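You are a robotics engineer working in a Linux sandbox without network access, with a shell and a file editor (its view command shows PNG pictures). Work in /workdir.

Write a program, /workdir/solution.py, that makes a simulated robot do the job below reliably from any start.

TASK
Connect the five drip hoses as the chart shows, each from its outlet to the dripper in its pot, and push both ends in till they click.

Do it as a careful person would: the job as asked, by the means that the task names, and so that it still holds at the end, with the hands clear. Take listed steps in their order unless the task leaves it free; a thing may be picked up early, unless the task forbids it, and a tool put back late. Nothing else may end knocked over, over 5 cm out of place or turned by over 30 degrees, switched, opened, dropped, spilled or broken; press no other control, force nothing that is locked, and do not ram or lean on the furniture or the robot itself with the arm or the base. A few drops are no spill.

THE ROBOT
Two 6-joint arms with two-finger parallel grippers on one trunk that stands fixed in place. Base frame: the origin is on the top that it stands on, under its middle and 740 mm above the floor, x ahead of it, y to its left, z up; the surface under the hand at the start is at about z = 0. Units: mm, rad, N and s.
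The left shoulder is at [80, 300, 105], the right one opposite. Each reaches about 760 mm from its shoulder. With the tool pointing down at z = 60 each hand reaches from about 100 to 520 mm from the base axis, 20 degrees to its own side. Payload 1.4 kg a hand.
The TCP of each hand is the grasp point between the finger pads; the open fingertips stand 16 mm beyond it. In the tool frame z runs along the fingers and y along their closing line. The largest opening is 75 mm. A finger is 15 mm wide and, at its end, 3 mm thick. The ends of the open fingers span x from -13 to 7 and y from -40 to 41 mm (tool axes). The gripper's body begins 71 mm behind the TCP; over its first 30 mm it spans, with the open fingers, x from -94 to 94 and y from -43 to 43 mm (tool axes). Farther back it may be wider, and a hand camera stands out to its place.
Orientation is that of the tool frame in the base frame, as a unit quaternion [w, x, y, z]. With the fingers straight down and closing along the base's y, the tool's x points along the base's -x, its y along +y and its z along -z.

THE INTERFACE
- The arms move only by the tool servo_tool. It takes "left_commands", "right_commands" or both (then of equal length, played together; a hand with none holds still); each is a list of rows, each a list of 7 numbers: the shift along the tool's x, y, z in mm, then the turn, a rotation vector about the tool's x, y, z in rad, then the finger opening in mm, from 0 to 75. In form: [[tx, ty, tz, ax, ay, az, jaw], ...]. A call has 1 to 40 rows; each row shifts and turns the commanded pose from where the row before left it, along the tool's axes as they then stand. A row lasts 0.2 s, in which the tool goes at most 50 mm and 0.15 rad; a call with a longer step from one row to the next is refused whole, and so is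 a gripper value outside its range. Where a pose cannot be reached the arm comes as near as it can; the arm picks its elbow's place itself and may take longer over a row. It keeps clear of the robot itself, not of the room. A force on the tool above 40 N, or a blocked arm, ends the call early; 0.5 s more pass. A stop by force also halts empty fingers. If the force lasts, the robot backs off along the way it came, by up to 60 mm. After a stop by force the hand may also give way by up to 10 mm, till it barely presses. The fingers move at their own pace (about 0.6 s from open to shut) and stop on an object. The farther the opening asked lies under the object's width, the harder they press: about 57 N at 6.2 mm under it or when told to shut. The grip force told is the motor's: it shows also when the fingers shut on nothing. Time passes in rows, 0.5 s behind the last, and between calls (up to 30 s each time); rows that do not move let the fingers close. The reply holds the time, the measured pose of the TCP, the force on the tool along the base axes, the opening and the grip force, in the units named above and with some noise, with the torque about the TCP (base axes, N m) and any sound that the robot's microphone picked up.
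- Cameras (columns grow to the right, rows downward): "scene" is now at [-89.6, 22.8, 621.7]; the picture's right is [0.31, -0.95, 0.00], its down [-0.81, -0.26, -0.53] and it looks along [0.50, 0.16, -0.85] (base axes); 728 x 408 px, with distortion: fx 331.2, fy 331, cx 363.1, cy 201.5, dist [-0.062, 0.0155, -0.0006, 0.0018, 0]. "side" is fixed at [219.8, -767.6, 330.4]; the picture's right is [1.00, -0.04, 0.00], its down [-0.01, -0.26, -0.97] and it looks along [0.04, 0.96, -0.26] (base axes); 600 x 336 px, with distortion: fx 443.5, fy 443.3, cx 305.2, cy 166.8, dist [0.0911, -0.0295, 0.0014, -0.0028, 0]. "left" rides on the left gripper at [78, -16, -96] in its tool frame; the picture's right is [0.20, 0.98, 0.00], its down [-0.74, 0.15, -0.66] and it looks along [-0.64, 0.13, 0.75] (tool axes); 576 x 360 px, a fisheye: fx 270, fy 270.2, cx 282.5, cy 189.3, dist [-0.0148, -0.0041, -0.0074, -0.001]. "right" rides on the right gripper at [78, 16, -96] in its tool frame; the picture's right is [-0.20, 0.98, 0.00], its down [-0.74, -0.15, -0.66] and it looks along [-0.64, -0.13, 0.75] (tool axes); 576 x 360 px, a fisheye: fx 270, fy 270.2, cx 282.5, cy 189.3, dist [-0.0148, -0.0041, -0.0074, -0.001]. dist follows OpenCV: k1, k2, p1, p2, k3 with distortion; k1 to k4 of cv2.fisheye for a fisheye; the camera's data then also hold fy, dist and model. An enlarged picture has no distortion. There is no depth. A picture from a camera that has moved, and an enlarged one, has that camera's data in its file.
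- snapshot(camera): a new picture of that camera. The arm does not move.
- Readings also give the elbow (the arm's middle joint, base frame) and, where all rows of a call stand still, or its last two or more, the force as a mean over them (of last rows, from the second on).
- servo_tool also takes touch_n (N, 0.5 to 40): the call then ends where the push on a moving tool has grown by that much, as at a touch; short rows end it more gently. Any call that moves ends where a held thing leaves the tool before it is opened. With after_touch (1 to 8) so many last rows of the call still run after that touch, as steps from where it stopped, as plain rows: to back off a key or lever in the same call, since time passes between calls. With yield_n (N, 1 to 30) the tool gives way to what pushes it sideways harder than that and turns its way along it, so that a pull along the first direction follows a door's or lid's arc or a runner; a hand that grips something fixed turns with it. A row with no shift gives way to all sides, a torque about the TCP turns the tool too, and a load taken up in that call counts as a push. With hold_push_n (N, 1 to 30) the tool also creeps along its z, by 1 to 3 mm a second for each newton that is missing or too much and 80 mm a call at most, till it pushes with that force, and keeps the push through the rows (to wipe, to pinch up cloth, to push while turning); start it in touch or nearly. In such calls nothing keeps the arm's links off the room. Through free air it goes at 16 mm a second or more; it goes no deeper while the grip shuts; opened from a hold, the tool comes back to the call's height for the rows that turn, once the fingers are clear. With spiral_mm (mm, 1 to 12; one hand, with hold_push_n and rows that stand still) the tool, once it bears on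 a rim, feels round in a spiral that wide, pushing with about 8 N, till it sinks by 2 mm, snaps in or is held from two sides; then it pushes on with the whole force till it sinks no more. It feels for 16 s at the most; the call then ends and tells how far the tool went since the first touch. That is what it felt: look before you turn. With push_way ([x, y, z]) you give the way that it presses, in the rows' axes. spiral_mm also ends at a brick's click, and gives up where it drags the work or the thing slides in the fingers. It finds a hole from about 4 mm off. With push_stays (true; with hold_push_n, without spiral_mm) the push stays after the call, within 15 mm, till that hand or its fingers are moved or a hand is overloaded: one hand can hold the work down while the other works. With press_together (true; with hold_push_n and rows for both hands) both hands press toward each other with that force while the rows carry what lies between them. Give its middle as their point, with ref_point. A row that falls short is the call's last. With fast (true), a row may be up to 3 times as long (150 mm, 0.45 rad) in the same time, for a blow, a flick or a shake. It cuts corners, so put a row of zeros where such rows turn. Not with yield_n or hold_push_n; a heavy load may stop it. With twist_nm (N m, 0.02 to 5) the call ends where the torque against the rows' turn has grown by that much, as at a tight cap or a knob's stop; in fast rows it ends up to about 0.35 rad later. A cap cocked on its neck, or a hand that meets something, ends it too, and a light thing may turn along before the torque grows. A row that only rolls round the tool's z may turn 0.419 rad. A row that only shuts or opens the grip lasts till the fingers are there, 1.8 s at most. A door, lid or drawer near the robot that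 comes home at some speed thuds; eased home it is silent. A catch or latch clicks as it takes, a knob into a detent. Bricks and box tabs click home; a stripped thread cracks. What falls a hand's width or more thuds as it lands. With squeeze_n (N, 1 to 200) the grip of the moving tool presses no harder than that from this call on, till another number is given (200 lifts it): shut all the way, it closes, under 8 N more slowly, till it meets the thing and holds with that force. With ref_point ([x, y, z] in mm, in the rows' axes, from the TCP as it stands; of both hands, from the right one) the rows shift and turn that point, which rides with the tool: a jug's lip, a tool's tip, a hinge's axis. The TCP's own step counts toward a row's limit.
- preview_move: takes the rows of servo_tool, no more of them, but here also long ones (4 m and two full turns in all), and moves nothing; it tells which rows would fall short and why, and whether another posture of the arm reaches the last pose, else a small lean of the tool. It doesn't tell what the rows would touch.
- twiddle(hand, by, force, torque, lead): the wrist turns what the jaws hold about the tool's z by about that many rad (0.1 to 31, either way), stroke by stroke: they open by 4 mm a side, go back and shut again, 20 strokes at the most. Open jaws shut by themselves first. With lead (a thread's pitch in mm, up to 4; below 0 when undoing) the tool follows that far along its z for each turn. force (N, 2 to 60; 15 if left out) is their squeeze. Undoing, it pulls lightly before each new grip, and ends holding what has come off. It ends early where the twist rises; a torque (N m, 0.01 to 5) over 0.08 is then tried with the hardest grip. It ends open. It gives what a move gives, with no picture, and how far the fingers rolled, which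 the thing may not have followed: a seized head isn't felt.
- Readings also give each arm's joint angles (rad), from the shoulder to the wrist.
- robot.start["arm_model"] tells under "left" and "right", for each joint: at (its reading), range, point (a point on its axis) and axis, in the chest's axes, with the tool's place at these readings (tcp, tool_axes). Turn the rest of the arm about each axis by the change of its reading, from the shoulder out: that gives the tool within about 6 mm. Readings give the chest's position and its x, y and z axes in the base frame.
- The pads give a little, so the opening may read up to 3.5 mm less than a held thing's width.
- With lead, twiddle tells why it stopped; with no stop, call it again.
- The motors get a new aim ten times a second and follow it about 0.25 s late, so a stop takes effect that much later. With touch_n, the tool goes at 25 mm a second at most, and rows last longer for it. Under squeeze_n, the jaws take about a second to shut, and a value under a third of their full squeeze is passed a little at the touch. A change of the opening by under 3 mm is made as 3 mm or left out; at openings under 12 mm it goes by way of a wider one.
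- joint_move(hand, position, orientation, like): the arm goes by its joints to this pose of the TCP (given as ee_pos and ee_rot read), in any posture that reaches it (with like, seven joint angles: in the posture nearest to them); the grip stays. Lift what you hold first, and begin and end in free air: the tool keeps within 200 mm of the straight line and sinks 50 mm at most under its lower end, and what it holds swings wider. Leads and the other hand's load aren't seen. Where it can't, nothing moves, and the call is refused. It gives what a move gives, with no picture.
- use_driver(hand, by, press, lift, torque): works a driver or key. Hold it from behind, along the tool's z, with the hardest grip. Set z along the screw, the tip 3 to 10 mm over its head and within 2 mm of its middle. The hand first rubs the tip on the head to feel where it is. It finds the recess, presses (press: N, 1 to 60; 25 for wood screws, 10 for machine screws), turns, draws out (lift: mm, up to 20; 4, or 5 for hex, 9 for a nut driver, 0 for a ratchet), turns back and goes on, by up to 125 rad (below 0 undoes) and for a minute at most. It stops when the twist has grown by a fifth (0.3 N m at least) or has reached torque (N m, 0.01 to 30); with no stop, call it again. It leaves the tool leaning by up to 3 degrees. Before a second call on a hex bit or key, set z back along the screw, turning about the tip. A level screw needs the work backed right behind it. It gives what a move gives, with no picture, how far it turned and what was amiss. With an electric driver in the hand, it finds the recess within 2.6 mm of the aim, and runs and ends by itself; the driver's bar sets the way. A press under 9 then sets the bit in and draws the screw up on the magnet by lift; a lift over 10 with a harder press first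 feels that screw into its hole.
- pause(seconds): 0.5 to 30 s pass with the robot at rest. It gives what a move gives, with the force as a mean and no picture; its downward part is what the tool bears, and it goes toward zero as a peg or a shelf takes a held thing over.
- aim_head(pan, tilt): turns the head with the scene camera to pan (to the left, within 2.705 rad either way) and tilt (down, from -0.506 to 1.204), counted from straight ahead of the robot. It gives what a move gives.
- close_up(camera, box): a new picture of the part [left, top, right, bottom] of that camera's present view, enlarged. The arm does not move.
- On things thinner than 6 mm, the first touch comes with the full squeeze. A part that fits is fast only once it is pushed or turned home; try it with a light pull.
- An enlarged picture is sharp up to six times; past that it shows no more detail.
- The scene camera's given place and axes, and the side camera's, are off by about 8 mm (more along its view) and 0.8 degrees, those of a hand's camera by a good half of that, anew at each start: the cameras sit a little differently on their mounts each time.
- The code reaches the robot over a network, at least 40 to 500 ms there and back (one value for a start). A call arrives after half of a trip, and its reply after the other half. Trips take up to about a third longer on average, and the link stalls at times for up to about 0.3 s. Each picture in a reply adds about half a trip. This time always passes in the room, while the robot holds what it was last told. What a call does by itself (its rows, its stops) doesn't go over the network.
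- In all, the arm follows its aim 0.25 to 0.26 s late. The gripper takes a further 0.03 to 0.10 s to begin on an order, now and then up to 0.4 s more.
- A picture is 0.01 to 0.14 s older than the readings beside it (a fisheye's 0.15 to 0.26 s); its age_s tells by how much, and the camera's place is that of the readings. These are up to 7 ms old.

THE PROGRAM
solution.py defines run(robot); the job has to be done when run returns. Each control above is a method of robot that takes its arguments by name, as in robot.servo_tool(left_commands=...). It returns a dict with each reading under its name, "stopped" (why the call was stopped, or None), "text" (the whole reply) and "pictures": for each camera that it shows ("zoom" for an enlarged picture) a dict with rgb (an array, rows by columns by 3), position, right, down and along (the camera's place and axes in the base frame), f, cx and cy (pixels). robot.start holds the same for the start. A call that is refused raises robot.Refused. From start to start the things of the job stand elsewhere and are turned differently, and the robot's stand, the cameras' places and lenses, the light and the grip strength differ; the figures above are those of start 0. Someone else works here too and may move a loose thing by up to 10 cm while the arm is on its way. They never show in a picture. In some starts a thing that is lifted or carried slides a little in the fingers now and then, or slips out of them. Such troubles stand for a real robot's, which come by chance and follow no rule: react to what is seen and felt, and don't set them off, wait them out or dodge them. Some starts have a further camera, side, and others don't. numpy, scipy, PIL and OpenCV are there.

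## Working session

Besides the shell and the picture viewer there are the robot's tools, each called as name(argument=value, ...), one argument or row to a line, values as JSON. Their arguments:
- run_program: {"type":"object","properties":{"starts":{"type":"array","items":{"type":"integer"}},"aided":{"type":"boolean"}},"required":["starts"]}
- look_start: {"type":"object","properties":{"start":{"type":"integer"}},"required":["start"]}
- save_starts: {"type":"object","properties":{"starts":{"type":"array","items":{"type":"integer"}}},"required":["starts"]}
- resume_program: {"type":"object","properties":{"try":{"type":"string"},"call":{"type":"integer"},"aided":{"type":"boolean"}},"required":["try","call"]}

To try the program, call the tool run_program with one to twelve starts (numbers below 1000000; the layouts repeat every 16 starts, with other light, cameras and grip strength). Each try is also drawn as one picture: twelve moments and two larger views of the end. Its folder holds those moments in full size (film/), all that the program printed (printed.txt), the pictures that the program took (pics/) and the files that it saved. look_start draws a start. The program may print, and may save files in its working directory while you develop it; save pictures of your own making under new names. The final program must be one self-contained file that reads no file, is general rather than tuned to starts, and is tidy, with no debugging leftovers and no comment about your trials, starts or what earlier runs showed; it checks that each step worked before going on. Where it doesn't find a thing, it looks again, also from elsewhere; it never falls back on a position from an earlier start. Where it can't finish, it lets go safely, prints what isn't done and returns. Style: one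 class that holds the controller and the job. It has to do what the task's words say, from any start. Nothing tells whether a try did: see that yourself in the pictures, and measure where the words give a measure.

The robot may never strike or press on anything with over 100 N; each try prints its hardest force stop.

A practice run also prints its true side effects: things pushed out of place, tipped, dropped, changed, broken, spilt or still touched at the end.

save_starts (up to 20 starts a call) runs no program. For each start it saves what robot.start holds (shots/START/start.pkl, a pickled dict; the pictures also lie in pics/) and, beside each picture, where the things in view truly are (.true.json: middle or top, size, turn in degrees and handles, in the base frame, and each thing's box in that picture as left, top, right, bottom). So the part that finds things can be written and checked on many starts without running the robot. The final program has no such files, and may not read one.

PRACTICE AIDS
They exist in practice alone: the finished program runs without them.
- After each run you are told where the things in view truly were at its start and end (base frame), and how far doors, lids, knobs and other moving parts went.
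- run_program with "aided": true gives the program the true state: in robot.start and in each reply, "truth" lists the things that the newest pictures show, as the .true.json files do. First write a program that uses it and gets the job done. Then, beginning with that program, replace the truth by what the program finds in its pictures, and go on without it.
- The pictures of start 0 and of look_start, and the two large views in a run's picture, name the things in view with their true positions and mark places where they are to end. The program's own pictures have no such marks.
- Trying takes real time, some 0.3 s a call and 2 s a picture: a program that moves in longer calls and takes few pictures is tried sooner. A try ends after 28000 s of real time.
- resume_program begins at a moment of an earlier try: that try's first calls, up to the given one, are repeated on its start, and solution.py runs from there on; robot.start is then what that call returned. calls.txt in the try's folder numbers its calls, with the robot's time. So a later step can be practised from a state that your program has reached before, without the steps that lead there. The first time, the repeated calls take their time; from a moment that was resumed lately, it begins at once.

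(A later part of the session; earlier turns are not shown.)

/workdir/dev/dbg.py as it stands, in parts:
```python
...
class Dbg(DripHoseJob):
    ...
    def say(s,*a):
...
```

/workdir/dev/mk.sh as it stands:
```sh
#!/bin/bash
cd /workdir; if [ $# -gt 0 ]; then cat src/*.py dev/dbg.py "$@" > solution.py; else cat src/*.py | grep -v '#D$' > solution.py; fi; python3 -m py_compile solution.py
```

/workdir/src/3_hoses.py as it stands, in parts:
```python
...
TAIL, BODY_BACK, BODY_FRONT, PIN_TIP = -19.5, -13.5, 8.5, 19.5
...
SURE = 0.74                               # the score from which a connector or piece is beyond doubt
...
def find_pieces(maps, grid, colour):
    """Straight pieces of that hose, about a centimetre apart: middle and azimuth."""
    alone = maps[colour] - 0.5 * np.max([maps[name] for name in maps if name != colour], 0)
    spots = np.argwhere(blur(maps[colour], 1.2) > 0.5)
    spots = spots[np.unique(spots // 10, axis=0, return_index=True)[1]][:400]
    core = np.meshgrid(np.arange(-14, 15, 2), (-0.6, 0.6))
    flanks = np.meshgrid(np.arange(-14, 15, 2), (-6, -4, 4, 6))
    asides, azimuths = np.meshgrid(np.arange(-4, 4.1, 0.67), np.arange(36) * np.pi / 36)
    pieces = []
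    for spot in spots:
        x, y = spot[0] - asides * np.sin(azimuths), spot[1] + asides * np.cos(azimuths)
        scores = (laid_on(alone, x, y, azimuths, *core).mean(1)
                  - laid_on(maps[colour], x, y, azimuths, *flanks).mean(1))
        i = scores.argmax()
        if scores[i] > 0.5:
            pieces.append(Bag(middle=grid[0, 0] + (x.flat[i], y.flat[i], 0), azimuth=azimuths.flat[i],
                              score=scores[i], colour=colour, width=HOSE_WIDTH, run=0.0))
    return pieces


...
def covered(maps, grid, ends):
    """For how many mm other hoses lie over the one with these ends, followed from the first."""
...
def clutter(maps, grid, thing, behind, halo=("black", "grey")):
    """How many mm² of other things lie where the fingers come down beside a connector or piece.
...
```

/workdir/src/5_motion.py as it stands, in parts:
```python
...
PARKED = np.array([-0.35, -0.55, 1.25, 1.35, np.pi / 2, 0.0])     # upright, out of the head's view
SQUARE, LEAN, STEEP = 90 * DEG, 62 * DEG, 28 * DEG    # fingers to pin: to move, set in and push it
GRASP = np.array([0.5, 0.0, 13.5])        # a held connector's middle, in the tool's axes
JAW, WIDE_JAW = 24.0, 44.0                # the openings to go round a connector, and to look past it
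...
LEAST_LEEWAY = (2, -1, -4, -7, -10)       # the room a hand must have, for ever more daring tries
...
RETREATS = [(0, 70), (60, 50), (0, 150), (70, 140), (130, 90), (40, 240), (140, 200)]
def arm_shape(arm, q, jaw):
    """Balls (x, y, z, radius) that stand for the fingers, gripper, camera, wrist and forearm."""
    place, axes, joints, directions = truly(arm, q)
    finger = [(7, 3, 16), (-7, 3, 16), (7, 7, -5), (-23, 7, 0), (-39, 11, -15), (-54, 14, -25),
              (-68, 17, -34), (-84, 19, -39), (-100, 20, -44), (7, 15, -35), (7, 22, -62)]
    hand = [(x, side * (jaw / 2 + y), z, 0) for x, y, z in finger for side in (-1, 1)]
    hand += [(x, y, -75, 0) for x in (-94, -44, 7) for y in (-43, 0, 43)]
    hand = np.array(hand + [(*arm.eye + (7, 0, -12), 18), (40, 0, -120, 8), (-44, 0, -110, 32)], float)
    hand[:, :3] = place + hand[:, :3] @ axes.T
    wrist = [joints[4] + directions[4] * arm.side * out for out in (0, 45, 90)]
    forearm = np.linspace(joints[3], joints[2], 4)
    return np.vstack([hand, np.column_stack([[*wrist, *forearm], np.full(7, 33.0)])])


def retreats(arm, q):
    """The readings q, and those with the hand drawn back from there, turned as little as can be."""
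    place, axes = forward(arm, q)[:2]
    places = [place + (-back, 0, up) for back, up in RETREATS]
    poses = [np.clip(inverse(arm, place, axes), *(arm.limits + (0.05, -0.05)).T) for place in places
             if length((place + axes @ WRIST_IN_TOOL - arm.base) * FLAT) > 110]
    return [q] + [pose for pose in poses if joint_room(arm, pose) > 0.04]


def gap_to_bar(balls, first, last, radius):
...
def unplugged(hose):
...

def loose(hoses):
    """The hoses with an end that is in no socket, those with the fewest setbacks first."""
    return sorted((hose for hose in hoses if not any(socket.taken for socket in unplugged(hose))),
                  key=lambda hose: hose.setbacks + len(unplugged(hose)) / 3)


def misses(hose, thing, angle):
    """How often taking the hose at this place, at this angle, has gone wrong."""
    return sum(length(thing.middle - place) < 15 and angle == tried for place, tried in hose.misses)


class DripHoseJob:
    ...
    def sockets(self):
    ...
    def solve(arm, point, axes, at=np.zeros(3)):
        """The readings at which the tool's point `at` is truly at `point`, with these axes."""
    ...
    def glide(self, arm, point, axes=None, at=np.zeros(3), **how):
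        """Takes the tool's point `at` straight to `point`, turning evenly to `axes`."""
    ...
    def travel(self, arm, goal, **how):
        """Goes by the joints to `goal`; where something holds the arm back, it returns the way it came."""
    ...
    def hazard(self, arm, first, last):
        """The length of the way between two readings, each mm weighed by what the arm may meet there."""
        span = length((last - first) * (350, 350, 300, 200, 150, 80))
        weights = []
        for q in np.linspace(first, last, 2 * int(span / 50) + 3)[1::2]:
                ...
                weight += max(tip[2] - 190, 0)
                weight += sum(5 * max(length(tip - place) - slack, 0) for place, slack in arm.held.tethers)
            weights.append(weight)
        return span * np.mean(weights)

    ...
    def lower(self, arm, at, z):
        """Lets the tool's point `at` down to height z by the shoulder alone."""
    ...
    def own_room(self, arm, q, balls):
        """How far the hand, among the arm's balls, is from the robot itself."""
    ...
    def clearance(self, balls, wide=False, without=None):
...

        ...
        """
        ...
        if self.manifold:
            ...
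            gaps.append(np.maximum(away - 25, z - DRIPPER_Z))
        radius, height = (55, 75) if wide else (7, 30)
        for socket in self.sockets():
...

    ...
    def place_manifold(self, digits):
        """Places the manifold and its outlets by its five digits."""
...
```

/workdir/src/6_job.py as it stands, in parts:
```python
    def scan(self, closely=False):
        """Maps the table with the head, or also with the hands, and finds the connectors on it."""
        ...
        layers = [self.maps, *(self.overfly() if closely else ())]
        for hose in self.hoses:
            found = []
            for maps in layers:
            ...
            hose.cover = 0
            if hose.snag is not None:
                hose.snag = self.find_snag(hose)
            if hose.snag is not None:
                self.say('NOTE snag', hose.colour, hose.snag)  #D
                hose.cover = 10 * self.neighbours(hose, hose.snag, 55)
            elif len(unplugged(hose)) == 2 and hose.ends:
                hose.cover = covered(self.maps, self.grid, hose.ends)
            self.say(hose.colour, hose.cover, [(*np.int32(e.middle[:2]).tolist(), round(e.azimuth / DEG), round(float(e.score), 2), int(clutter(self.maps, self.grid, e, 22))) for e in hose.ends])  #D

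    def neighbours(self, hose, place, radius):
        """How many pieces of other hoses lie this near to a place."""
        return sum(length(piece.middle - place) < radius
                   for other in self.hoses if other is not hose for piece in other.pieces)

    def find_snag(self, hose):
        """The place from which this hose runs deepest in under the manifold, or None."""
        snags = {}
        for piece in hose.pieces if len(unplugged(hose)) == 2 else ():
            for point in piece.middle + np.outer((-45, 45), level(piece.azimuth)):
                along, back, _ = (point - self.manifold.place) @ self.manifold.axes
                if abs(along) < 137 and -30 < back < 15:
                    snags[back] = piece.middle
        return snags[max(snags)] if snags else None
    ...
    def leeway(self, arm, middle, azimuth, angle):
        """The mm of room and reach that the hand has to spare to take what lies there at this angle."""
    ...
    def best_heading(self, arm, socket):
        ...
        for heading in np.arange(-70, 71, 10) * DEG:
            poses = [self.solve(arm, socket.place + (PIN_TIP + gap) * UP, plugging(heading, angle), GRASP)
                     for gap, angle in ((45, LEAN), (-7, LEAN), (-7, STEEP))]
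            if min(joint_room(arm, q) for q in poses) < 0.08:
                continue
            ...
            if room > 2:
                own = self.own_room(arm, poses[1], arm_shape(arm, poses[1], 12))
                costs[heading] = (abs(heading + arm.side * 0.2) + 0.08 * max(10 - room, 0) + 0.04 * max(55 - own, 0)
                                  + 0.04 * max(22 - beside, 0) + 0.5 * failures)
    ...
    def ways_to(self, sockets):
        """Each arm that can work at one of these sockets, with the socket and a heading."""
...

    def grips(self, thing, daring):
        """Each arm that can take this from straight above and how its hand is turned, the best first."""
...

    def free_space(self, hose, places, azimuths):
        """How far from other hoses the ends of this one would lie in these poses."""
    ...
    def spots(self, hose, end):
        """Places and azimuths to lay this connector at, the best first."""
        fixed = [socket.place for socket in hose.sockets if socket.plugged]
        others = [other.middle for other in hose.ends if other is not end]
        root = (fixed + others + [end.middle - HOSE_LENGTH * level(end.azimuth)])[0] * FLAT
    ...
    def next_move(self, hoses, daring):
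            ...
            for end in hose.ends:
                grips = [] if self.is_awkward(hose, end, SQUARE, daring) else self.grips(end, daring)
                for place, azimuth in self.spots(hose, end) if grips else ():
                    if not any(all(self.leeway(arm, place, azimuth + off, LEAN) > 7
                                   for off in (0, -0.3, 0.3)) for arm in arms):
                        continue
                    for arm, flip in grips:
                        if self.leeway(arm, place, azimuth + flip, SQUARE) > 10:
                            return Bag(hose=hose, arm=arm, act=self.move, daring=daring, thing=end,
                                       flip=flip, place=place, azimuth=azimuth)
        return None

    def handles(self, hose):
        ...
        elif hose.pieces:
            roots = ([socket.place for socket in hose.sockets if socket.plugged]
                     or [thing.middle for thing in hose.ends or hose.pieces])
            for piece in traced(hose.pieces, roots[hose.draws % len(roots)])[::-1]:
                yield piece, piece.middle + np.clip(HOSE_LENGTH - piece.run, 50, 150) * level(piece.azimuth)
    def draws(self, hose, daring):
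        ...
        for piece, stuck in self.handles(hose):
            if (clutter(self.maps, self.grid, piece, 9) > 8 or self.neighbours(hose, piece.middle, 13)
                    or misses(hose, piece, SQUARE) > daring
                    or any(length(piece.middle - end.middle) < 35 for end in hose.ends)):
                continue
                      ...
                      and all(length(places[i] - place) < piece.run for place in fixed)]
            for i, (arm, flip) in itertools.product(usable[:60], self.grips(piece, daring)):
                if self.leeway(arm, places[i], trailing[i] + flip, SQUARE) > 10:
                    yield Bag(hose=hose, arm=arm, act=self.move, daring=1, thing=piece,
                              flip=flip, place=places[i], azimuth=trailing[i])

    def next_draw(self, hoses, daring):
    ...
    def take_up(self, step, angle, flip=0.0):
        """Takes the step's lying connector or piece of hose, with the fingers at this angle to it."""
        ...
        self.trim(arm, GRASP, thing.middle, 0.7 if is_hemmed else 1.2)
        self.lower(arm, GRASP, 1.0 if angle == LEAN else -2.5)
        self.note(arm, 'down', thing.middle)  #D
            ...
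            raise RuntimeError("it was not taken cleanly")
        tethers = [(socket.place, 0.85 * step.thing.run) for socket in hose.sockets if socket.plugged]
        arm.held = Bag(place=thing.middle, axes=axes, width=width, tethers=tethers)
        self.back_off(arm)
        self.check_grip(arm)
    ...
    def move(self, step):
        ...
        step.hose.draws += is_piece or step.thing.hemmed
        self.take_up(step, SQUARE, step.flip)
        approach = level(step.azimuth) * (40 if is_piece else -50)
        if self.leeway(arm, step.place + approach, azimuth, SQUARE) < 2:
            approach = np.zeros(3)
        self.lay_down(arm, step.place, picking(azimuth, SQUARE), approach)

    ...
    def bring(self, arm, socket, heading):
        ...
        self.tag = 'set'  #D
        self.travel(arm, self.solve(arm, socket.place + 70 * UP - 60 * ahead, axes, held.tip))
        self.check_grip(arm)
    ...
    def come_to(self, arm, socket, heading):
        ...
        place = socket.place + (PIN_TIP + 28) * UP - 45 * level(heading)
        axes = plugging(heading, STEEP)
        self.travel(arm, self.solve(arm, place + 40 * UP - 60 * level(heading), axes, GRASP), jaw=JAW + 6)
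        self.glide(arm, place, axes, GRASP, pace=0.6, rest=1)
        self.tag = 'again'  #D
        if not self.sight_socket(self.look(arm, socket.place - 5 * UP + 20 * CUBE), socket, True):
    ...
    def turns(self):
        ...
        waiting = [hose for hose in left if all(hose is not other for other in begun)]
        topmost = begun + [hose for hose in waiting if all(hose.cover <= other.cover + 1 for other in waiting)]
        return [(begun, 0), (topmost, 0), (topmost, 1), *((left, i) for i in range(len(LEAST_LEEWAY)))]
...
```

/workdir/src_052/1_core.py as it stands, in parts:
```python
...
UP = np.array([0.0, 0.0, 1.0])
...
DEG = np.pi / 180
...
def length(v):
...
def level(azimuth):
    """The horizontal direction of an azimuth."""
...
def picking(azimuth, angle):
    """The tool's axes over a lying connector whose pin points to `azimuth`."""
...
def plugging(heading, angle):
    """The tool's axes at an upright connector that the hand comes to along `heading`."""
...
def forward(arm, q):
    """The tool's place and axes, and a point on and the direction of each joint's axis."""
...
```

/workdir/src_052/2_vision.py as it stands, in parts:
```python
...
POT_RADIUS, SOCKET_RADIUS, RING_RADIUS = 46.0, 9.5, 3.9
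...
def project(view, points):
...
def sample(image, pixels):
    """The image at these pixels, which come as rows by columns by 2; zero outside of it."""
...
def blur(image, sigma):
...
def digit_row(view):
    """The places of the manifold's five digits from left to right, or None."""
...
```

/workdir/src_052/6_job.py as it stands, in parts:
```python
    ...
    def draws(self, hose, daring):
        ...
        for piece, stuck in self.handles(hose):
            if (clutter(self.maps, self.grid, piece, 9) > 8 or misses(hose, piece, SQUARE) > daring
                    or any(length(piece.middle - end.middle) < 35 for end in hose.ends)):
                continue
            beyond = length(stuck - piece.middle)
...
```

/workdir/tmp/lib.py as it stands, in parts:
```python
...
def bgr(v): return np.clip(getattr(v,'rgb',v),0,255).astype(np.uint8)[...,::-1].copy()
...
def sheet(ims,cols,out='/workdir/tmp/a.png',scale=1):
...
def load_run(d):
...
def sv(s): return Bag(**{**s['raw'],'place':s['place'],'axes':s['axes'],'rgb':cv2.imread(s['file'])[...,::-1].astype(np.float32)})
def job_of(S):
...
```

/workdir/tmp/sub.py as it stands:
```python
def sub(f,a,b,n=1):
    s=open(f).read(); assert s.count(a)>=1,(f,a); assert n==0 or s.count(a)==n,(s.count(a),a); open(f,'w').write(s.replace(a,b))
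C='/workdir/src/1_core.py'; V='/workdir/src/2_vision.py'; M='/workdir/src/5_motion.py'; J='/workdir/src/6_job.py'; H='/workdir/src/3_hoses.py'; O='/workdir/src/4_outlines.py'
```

```bash
cd /workdir; python3 - <<'E'
exec(open('tmp/sub.py').read())
sub(M,'''    """The readings q, and those with the hand drawn back from there, turned as little as can be."""
    place, axes = forward(arm, q)[:2]
    places = [place + (-back, 0, up) for back, up in RETREATS]
''','''    """The readings q, and those with the hand drawn back from there, turned as little as can be.

    A hand that holds a hose would drag it about, so it only rises, and the less the shorter that is.
    """
    place, axes = forward(arm, q)[:2]
    places = [place + (-back, 0, up) for back, up in RETREATS
              if not arm.held or (back == 0 and up < arm.held.run / 2.5)]
''')
sub(M,'''                weight += sum(5 * max(length(tip - place) - slack, 0) for place, slack in arm.held.tethers)
''','''                weight += sum(5 * max(length(tip - place) - 0.85 * arm.held.run, 0) for place in arm.held.fixed)
''')
sub(J,'''        tethers = [(socket.place, 0.85 * step.thing.run) for socket in hose.sockets if socket.plugged]
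        arm.held = Bag(place=thing.middle, axes=axes, width=width, tethers=tethers)
''','''        arm.held = Bag(place=thing.middle, axes=axes, width=width, run=step.thing.run, fixed=fixed_ends(hose))
''')
sub(J,'''        fixed = [socket.place for socket in hose.sockets if socket.plugged]
''','''        fixed = fixed_ends(hose)
''',2)
sub(J,'''            roots = ([socket.place for socket in hose.sockets if socket.plugged]
                     or [thing.middle for thing in hose.ends or hose.pieces])
''','''            roots = fixed_ends(hose) or [thing.middle for thing in hose.ends or hose.pieces]
''')
sub(M,'''def loose(hoses):''','''def fixed_ends(hose):
    return [socket.place for socket in hose.sockets if socket.plugged]


def loose(hoses):''')
sub(M,'''    """How often taking the hose at this place, at this angle, has gone wrong."""
    return sum(length(thing.middle - place) < 15 and angle == tried for place, tried in hose.misses)
''','''    """How often taking the hose at this place has gone wrong: for plugging (LEAN), or else for moving."""
    return sum(length(thing.middle - place) < 15 and (angle == LEAN) == (tried == LEAN)
               for place, tried in hose.misses)
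''')
sub(M,'''SQUARE, LEAN, STEEP = 90 * DEG, 62 * DEG, 28 * DEG    # fingers to pin: to move, set in and push it
''','''# The fingers' angles to a connector's pin: two to move it, one to set it in, and one to push it.
SQUARE, PAST_SQUARE, LEAN, STEEP = 90 * DEG, 112 * DEG, 62 * DEG, 28 * DEG
''')
sub(M,'(7, 15, -35), (7, 22, -62)]','(7, 15, -35), (7, 22, -62),\n              (-47, 2, -20), (-61, 3, -30), (-76, 4, -37), (-92, 4, -42)]')
sub(M,'radius, height = (55, 75) if wide else (7, 30)','radius, height = (55, 75) if wide else (SOCKET_RADIUS, 35)')
# grips
s=open(J).read()
a=s.index('    def grips(self'); b=s.index('    def free_space(')
s=s[:a]+'''    def grips(self, hose, thing, daring):
        """The ways to take this from above, the best first; after each miss another comes first."""
        grips = [Bag(arm=arm, flip=flip, angle=angle,
                     spare=self.leeway(arm, thing.middle, thing.azimuth + flip, angle))
                 for arm in self.arms for flip in (0, np.pi) for angle in (SQUARE, PAST_SQUARE)]
        grips = [grip for grip in grips if grip.spare > LEAST_LEEWAY[daring]]
        grips.sort(key=lambda grip: length(thing.middle - grip.arm.base) / 100 - min(grip.spare, 15)
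                   + 3 * (grip.angle != SQUARE))
        first = misses(hose, thing, SQUARE) % max(len(grips), 1)
        return grips[first:] + grips[:first]

    def moving(self, hose, thing, grips, place, azimuth, daring):
        """The step that lays a connector or piece there, by the first of the grips that can; or None."""
        for grip in grips:
            if self.leeway(grip.arm, place, azimuth + grip.flip, grip.angle) > 10:
                return Bag(act=self.move, hose=hose, thing=thing, place=place, azimuth=azimuth,
                           daring=daring, **vars(grip))
        return None

'''+s[b:]
open(J,'w').write(s)
sub(J,'self.grips(end, daring)','self.grips(hose, end, daring)')
sub(J,'''                    if not any(all(self.leeway(arm, place, azimuth + off, LEAN) > 7
                                   for off in (0, -0.3, 0.3)) for arm in arms):
                        continue
                    for arm, flip in grips:
                        if self.leeway(arm, place, azimuth + flip, SQUARE) > 10:
                            return Bag(hose=hose, arm=arm, act=self.move, daring=daring, thing=end,
                                       flip=flip, place=place, azimuth=azimuth)
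''','''                    is_handy = any(all(self.leeway(arm, place, azimuth + off, LEAN) > 7
                                       for off in (0, -0.3, 0.3)) for arm in arms)
                    step = is_handy and self.moving(hose, end, grips, place, azimuth, daring)
                    if step:
                        return step
''')
sub(J,'''            for i, (arm, flip) in itertools.product(usable[:60], self.grips(piece, daring)):
                if self.leeway(arm, places[i], trailing[i] + flip, SQUARE) > 10:
                    yield Bag(hose=hose, arm=arm, act=self.move, daring=1, thing=piece,
                              flip=flip, place=places[i], azimuth=trailing[i])
''','''            for i, grip in itertools.product(usable[:60], self.grips(hose, piece, daring)):
                step = self.moving(hose, piece, [grip], places[i], trailing[i], 1)
                if step:
                    yield step
''')
sub(J,'self.lower(arm, GRASP, 1.0 if angle == LEAN else -2.5)','self.lower(arm, GRASP, -2.5 if angle == SQUARE else 1.0 if angle == LEAN else 0.0)')
sub(J,'self.take_up(step, SQUARE, step.flip)','self.take_up(step, step.angle, step.flip)')
sub(J,'step.place + approach, azimuth, SQUARE)','step.place + approach, azimuth, step.angle)')
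sub(J,'picking(azimuth, SQUARE), approach)','picking(azimuth, step.angle), approach)')
# order
s=open(J).read()
a=s.index('        for hose in self.hoses:\n            hose.cover = 0'); b=s.index('    def neighbours(')
s=s[:a]+'''            if hose.snag is not None:
                hose.snag = self.find_snag(hose)
                self.say('NOTE snag', hose.colour, hose.snag) if hose.snag is not None else 0  #D
        for hose in self.hoses:
            hose.rank = self.rank(hose)
            self.say(hose.colour, hose.rank, [(*np.int32(e.middle[:2]).tolist(), round(e.azimuth / DEG), round(float(e.score), 2), int(clutter(self.maps, self.grid, e, 22))) for e in hose.ends])  #D

    def rank(self, hose):
        """How late to begin a hose: those beside a snagged one come first, then that, then the topmost."""
        if hose.snag is not None:
            return -1000
        is_in_the_way = any(length(piece.middle - other.snag) < 55
                            for other in self.hoses if other.snag is not None for piece in hose.pieces)
        is_lying = len(unplugged(hose)) == 2 and hose.ends
        return (covered(self.maps, self.grid, hose.ends) if is_lying else 0) - 2000 * is_in_the_way

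'''+s[b:]
open(J,'w').write(s)
sub(J,'hose.cover <= other.cover + 1','hose.rank <= other.rank + 1')
sub(M,'cover=0','rank=0'); sub('dev/dbg.py','h.cover','h.rank'); sub('tmp/t10.py','h.cover','h.rank',0)
sub(J,'''            for point in piece.middle + np.outer((-45, 45), level(piece.azimuth)):
                along, back, _ = (point - self.manifold.place) @ self.manifold.axes
                if abs(along) < 137 and -30 < back < 15:
''','''            points = piece.middle + np.outer((0, -45, 45), level(piece.azimuth))
            own, *ahead = (points - self.manifold.place) @ self.manifold.axes
            for along, back, _ in ahead:
                if abs(along) < 137 and -30 < back < 15 and own[1] < 15:
''')
# approach poses
sub(J,'''            poses = [self.solve(arm, socket.place + (PIN_TIP + gap) * UP, plugging(heading, angle), GRASP)
                     for gap, angle in ((45, LEAN), (-7, LEAN), (-7, STEEP))]
''','''            poses = [self.solve(arm, socket.place + (PIN_TIP + gap) * UP - back * level(heading),
                                plugging(heading, angle), GRASP)
                     for gap, back, angle in ((65, 35, LEAN), (-7, 0, LEAN), (-7, 0, STEEP), (28, 45, STEEP))]
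''')
sub(J,'''                own = self.own_room(arm, poses[1], arm_shape(arm, poses[1], 12))
''','''                own = min(self.own_room(arm, q, arm_shape(arm, q, 12)) for q in poses[:2])
''')
sub(J,'socket.place + 70 * UP - 60 * ahead','socket.place + 65 * UP - 35 * ahead')
sub(J,'''        axes = plugging(heading, STEEP)
        self.travel(arm, self.solve(arm, place + 40 * UP - 60 * level(heading), axes, GRASP), jaw=JAW + 6)
        self.glide(arm, place, axes, GRASP, pace=0.6, rest=1)
''','''        self.travel(arm, self.solve(arm, place, plugging(heading, STEEP), GRASP), jaw=JAW + 6, rest=1)
''')
E
python3 tmp/t10.py 051_start208,051_start209,051_start210,051_start212,051_start216,051_start218,052_start226,054_start225 1;  python3 tmp/t10.py 054_start225 -2; cat > tmp/t15.py <<'E'
exec(open('/workdir/tmp/lib.py').read())
for r in ('054_start250','054_start242','054_start248','054_start239','052_start220','054_start224','052_start219'):
    S=load_run('/workdir/runs/'+r); g=job_of(S)
    print(r,[(s.name[-10:],[(a.name[0],round(h/DEG)) for a,_,h in g.ways_to([s])]) for s in g.sockets() if s.pot], [''.join(a.name[0] for a,_,h in g.ways_to([s])) for s in g.outlets])
E
python3 tmp/t15.py
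```

```text
051_start208 [('green', 0, 2, False), ('black', 0, 2, False), ('white', 20, 1, False), ('brown', 0, 2, False), ('grey', 14, 2, False)] 4.0s ('brown', 'right', 'plug', 'PLUG', 'outlet 4', array([ 305. , -190.1,    6. ]), 10)
051_start209 [('green', 0, 2, False), ('black', -1000, 2, True), ('white', 0, 2, False), ('brown', -1995, 2, False), ('grey', -2000, 2, False)] 3.4s ('grey', 'right', 'plug', 'PLUG', 'outlet 5', array([ 250.7, -224.9,    6. ]), 10)
051_start210 [('green', -2000, 2, False), ('black', -1000, 2, True), ('white', 12, 2, False), ('brown', 0, 2, False), ('grey', 0, 2, False)] 3.0s ('green', 'right', 'plug', 'PLUG', 'outlet 1', array([ 283.3, -287.2,    6. ]), 30)
051_start212 [('green', 0, 2, False), ('black', 0, 2, False), ('white', 1, 2, False), ('brown', 0, 2, False), ('grey', 4, 2, False)] 4.0s ('white', 'left', 'plug', 'PLUG', 'outlet 3', array([183.7, 112.2,   6. ]), -10)
051_start216 [('green', 30, 2, False), ('black', 0, 2, False), ('white', 0, 2, False), ('brown', 0, 2, False), ('grey', 2, 2, False)] 3.6s ('white', 'left', 'plug', 'PLUG', 'outlet 3', array([203. , 329.2,   6. ]), -10)
051_start218 [('green', 0, 2, False), ('black', 0, 2, False), ('white', 0, 1, False), ('brown', 0, 2, False), ('grey', 27, 2, False)] 3.5s ('brown', 'right', 'plug', 'PLUG', 'outlet 4', array([ 192.7, -174. ,    6. ]), 10)
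052_start226 [('green', -2000, 2, False), ('black', -1000, 2, True), ('white', 13, 2, False), ('brown', 0, 2, False), ('grey', 0, 2, False)] 3.0s ('green', 'right', 'plug', 'PLUG', 'outlet 1', array([ 283.3, -286.3,    6. ]), 40)
054_start225 [('green', 0, 2, False), ('black', -1000, 2, True), ('white', 0, 2, False), ('brown', -1995, 2, False), ('grey', -2000, 2, False)] 3.0s ('grey', 'right', 'plug', 'PLUG', 'outlet 5', array([ 250.7, -223.2,    6. ]), 10)
054_start225 [('green', 0, 0, False), ('black', 0, 1, False), ('white', 0, 0, False), ('brown', 0, 0, False), ('grey', 0, 0, False)] 1.4s ('black', 'left', 'move', 'MOVE', array([390.8, 162.5,   6. ]), 12.0, 0, array([230. , 264.5,   6. ]), 130)
054_start250 [('e blue pot', [('l', -20), ('r', 10)]), ('he red pot', [('l', 40)]), ('purple pot', [('r', 30)]), ('yellow pot', [('l', -30)]), ('orange pot', [('l', -40), ('r', 10)])] ['lr', 'lr', 'lr', 'lr', 'lr']
054_start242 [('e blue pot', [('l', -10), ('r', 30)]), ('he red pot', [('l', -10)]), ('purple pot', [('r', 30)]), ('yellow pot', [('l', -30)]), ('orange pot', [('l', -10), ('r', 30)])] ['l', 'lr', 'l', 'lr', 'lr']
054_start248 [('e blue pot', [('l', -40)]), ('he red pot', [('l', -30)]), ('purple pot', [('r', 30)]), ('yellow pot', [('l', -30)]), ('orange pot', [('r', 30)])] ['lr', 'lr', 'lr', 'lr', 'lr']
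054_start239 [('e blue pot', [('l', -20)]), ('he red pot', [('l', -30)]), ('purple pot', [('r', 30)]), ('yellow pot', [('l', -30)]), ('orange pot', [('r', 30)])] ['l', 'lr', 'lr', 'lr', 'lr']
052_start220 [('e blue pot', [('l', 10), ('r', 40)]), ('he red pot', [('l', -30)]), ('purple pot', [('r', 30)]), ('yellow pot', [('l', -30)]), ('orange pot', [('l', -30), ('r', 10)])] ['l', 'lr', 'lr', 'lr', 'lr']
054_start224 [('e blue pot', [('l', 20)]), ('he red pot', [('l', -30)]), ('purple pot', [('r', 30)]), ('yellow pot', [('l', -30)]), ('orange pot', [('l', -10), ('r', 30)])] ['l', 'lr', 'lr', 'lr', 'lr']
052_start219 [('e blue pot', [('l', -10)]), ('he red pot', [('l', -30)]), ('purple pot', [('r', 30)]), ('yellow pot', [('l', -30)]), ('orange pot', [('l', -30), ('r', 10)])] ['l', 'lr', 'lr', 'lr', 'lr']
```

```bash
cd /workdir; cat > tmp/t16.py <<'E'
exec(open('/workdir/tmp/lib.py').read())
COL=dict(green=(0,255,0),black=(0,0,255),white=(255,0,0),brown=(0,200,255),grey=(255,0,255))
ims=[]
for name in sys.argv[1].split(','):
    r=sorted(glob.glob('/workdir/runs/'+name+'*'))[-1]; S=load_run(r); g=job_of(S); g.say=lambda *a:0
    L=[s for s in S['shots'] if s['tag']=='table' and s['zoom']]
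    V=[sv(s) for s in L[1:3]]; views=iter(V); g.look=lambda *a:next(views); g.park=lambda a:0; g.find_manifold=lambda:0; g.check_sockets=lambda s:0
    g.place_manifold(digit_row(sv(L[0])))
    for h in g.hoses:
        h.snag=None
        for x in h.sockets: x.plugged=x.taken=False
    g.scan()
    i=[sample(v.rgb,project(v,g.grid)) for v in V]; im=bgr(np.where(g.grid[...,1:2]<0,i[0],i[1]))
    for h in g.hoses:
        for p in h.pieces: cv2.circle(im,tuple(np.int32(p.middle-g.grid[0,0]+.5)[1::-1].tolist()),2 if p.score>SURE else 1,COL[h.colour],-1)
    im=im[20:420,80:-80][::-1,::-1].copy(); cv2.putText(im,name,(3,20),0,.6,(0,255,255),2); ims.append(im)
sheet(ims[-6:],2)
E
python3 tmp/t16.py 054_start225,051_start209,054_start242,054_start248,054_start239,052_start220
```

```text
(no output)
```

View /workdir/tmp/a.png

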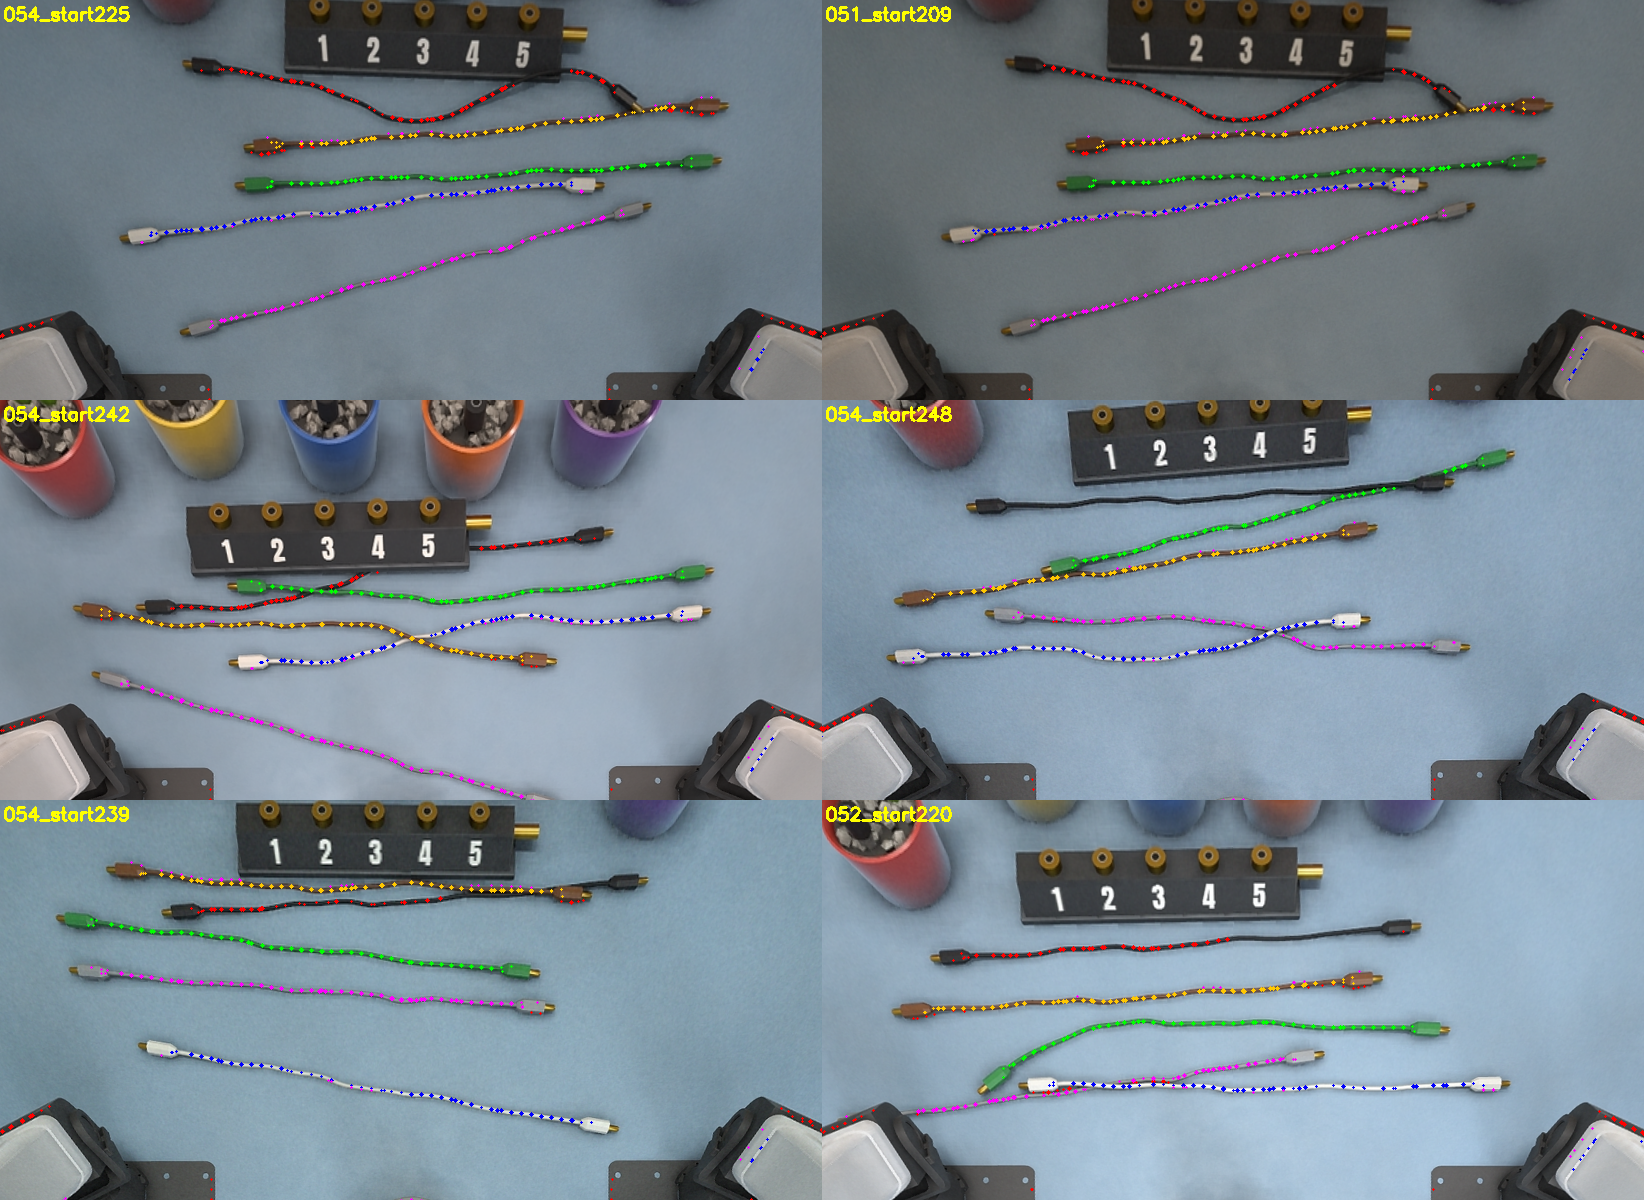

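```bash
cd /workdir; python3 - <<'E'
exec(open('tmp/sub.py').read())
sub(H,'''    spots = np.argwhere(blur(maps[colour], 1.2) > 0.5)
    spots = spots[np.unique(spots // 10, axis=0, return_index=True)[1]][:400]
''','''    fine = blur(maps[colour], 1.2)
    spots = np.argwhere((fine > 0.5) & (blur(maps[colour], 5) < 0.62 * fine))
    spots = spots[np.unique(spots // 10, axis=0, return_index=True)[1]]
''')
sub(J,'''        return sum(length(piece.middle - place) < radius
                   for other in self.hoses if other is not hose for piece in other.pieces)
''','''        return any(lies_near(other, place, radius) for other in self.hoses if other is not hose)
''')
s=open(J).read()
a=s.index('    def neighbours('); b=s.index('    def find_snag(')
s=s[:a]+s[b:]; open(J,'w').write(s)
sub(J,'''            if (clutter(self.maps, self.grid, piece, 9) > 8 or self.neighbours(hose, piece.middle, 13)
                    or misses(hose, piece, SQUARE) > daring
''','''            if (clutter(self.maps, self.grid, piece, 9) > 8 or misses(hose, piece, SQUARE) > daring
                    or any(lies_near(other, piece.middle, 13) for other in self.hoses if other is not hose)
''')
sub(J,'''        is_in_the_way = any(length(piece.middle - other.snag) < 55
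                            for other in self.hoses if other.snag is not None for piece in hose.pieces)
''','''        is_in_the_way = any(lies_near(hose, other.snag, 55) for other in self.hoses if other.snag is not None)
''')
sub(M,'''def loose(hoses):''','''def lies_near(hose, place, radius):
    return any(piece.score > SURE and length(piece.middle - place) < radius for piece in hose.pieces)


def loose(hoses):''')
E
time python3 tmp/t16.py 054_start225,054_start250,054_start242,054_start248,054_start224,052_start220; python3 tmp/t10.py 051_start209,051_start210,052_start226,054_start225 1; python3 tmp/t10.py 052_start226 -2 v
```

```text
051_start209 [('green', 0, 2, False), ('black', -1000, 2, True), ('white', 0, 2, False), ('brown', -1995, 2, False), ('grey', 0, 2, False)] 2.8s ('brown', 'right', 'plug', 'PLUG', 'outlet 4', array([ 353.7, -302.2,    6. ]), 10)
051_start210 [('green', -2000, 2, False), ('black', -1000, 2, True), ('white', 12, 2, False), ('brown', 0, 2, False), ('grey', 0, 2, False)] 2.4s ('green', 'right', 'plug', 'PLUG', 'outlet 1', array([ 283.3, -287.2,    6. ]), 30)
052_start226 [('green', -2000, 2, False), ('black', -1000, 2, True), ('white', 13, 2, False), ('brown', 0, 2, False), ('grey', 0, 2, False)] 2.4s ('green', 'right', 'plug', 'PLUG', 'outlet 1', array([ 283.3, -286.3,    6. ]), 40)
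054_start225 [('green', 0, 2, False), ('black', -1000, 2, True), ('white', 0, 2, False), ('brown', -1995, 2, False), ('grey', 0, 2, False)] 2.4s ('brown', 'right', 'plug', 'PLUG', 'outlet 4', array([ 353.6, -300. ,    6. ]), 10)
green 12 [(275, 42, 71, 1.08, 95), (166, -135, -53, 1.08, 52)]
black 22 [(267, 61, 81, 0.97, 165), (169, -111, -24, 0.96, 131)]
white 0 []
brown 0 []
grey 0 []
052_start226 [('green', 12, 2, False), ('black', 22, 2, False), ('white', 0, 0, False), ('brown', 0, 0, False), ('grey', 0, 0, False)] 1.8s ('green', 'left', 'move', 'MOVE', array([275.7,  42.5,   6. ]), 12.0, 0, array([185. , 279.5,   6. ]), 87)
real	0m16.031s
user	0m21.484s
sys	0m0.906s
```

View /workdir/tmp/a.png

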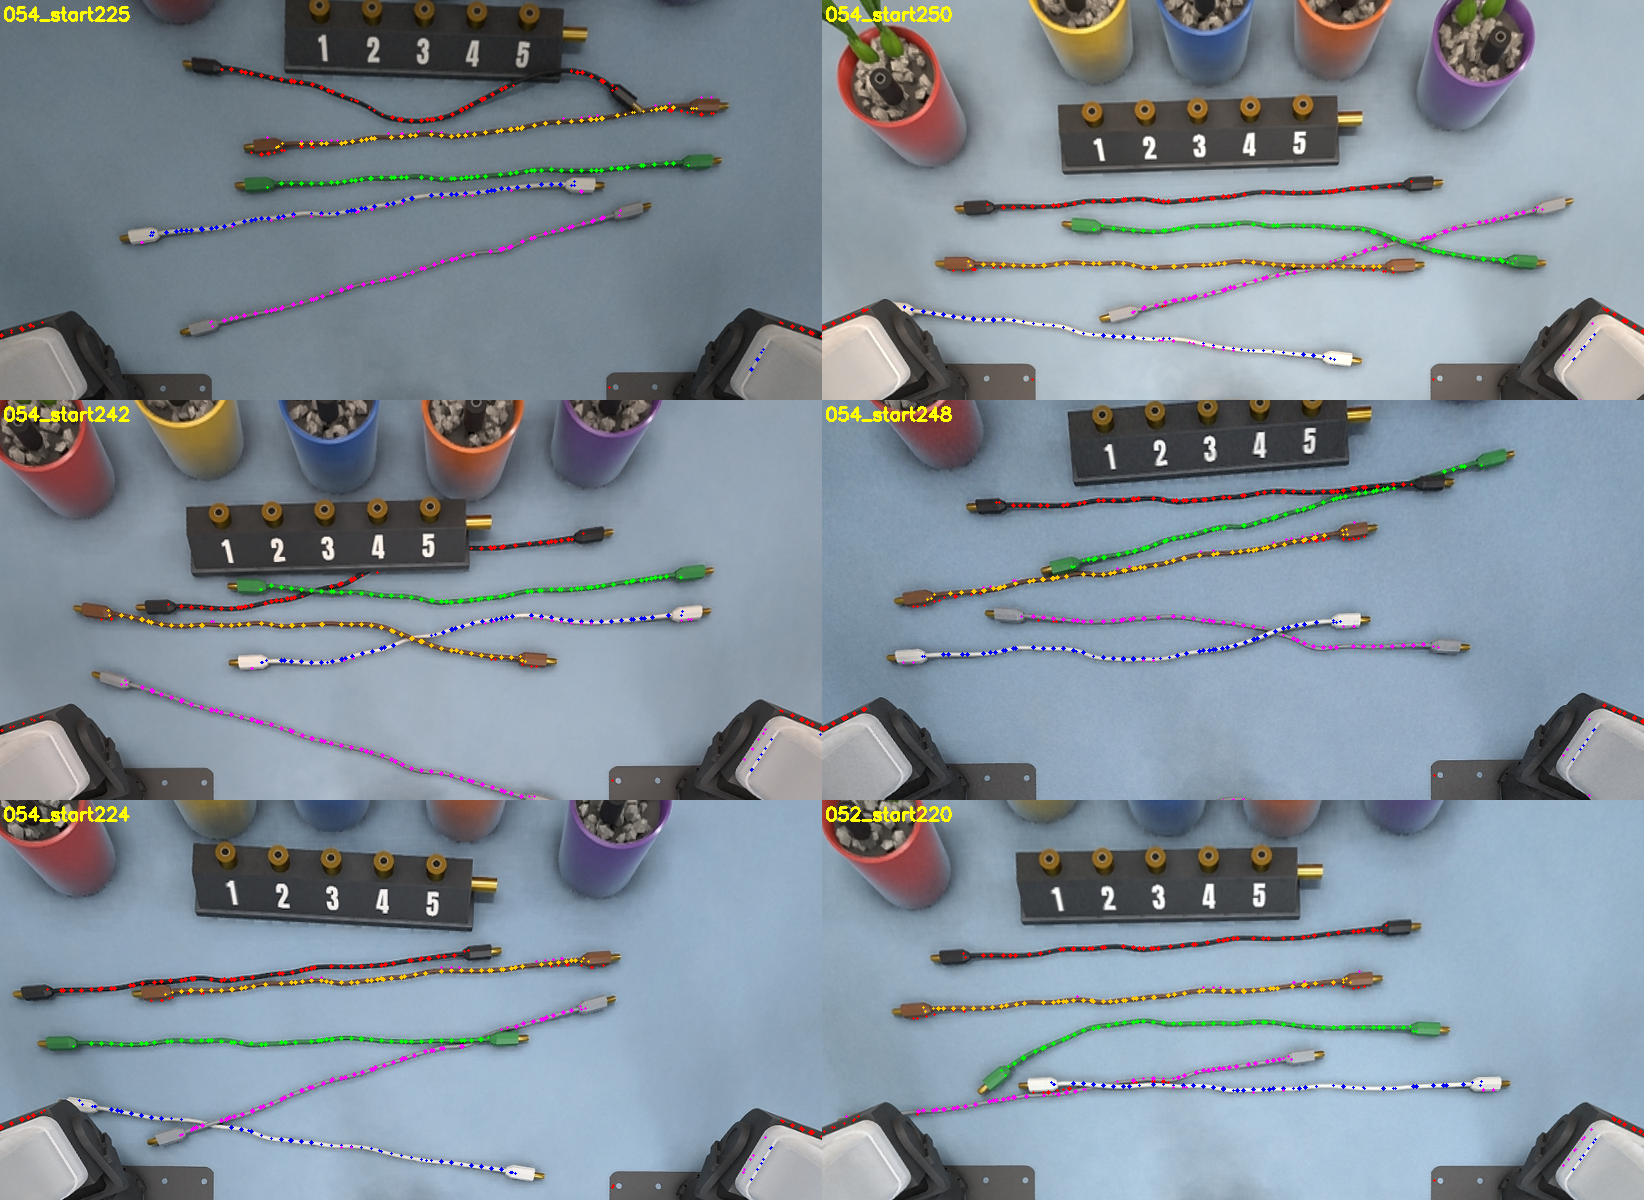

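```bash
cd /workdir; ls; wc -l src/*.py; cat dev/mk.sh; cat dev/x7.py; cat tmp/sum.sh
```

```text
__pycache__
dev
pics
runs
shots
solution.py
src
src_031
src_042
src_046
src_052
start0
tmp
  145 src/1_core.py
  240 src/2_vision.py
  165 src/3_hoses.py
   79 src/4_outlines.py
  568 src/5_motion.py
  580 src/6_job.py
 1777 total
#!/bin/bash
cd /workdir; if [ $# -gt 0 ]; then cat src/*.py dev/dbg.py "$@" > solution.py; else cat src/*.py | grep -v '#D$' > solution.py; fi; python3 -m py_compile solution.py
def run(robot):
    g=Dbg(robot)
    try: g.run()
    except Exception: g.say(traceback.format_exc()); print(traceback.format_exc()[-300:])
    g.dump()
#!/bin/bash
# short summary of runs matching $1
for r in /workdir/runs/$1*; do echo "## $(basename $r)"; python3 - $r/log.txt <<'P'
import sys,re
out='';n=t0='';ring=''
for l in open(sys.argv[1]):
    m=re.match(r'\[(\d+) (\d+)\] (.*)',l)
    if not m:
        if re.match(r'\s+File|\w+Error',l): out+='\n'+l.rstrip()[:150]
        continue
    n,t0=m[1],m[2]; t=re.sub(r' +',' ',m[3])
    if t.startswith('=='): out+='\n[%s] %s |'%(m[1],re.sub(r'\.\d* ?',' ',t[3:]).replace(' 6 ]',']').replace('PLUG ','').replace('the ','').replace(' pot','').replace('outlet ','o').replace('left','L').replace('right','R'))
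    elif t.startswith('worked'): out+=' w'+re.findall(r'-?[\d.]+',t)[2]
    elif t.startswith('tilt'): out+=' T'+''.join(re.findall(r'\((\d+),',t))
    elif t.startswith('push'): out+=' %s:%s'%(t.split()[1],''.join(re.findall(r'\((\d+),',t)))
    elif t.startswith('!!') and 'None snap' in t: out+=' SNAP'
    elif t.startswith('ring'): ring+=' '+t.split()[-1]
    elif t.startswith(('FAIL','!!','Trace','NOTE')): out+=' [%s] '%m[1]+t.replace('servo_tool stopped in row','row').replace('; the commanded pose is now the measured one','')[:110]
print(out[1:], '\nend',n,t0,'ring',max(ring.split() or ['']))
P
done
```

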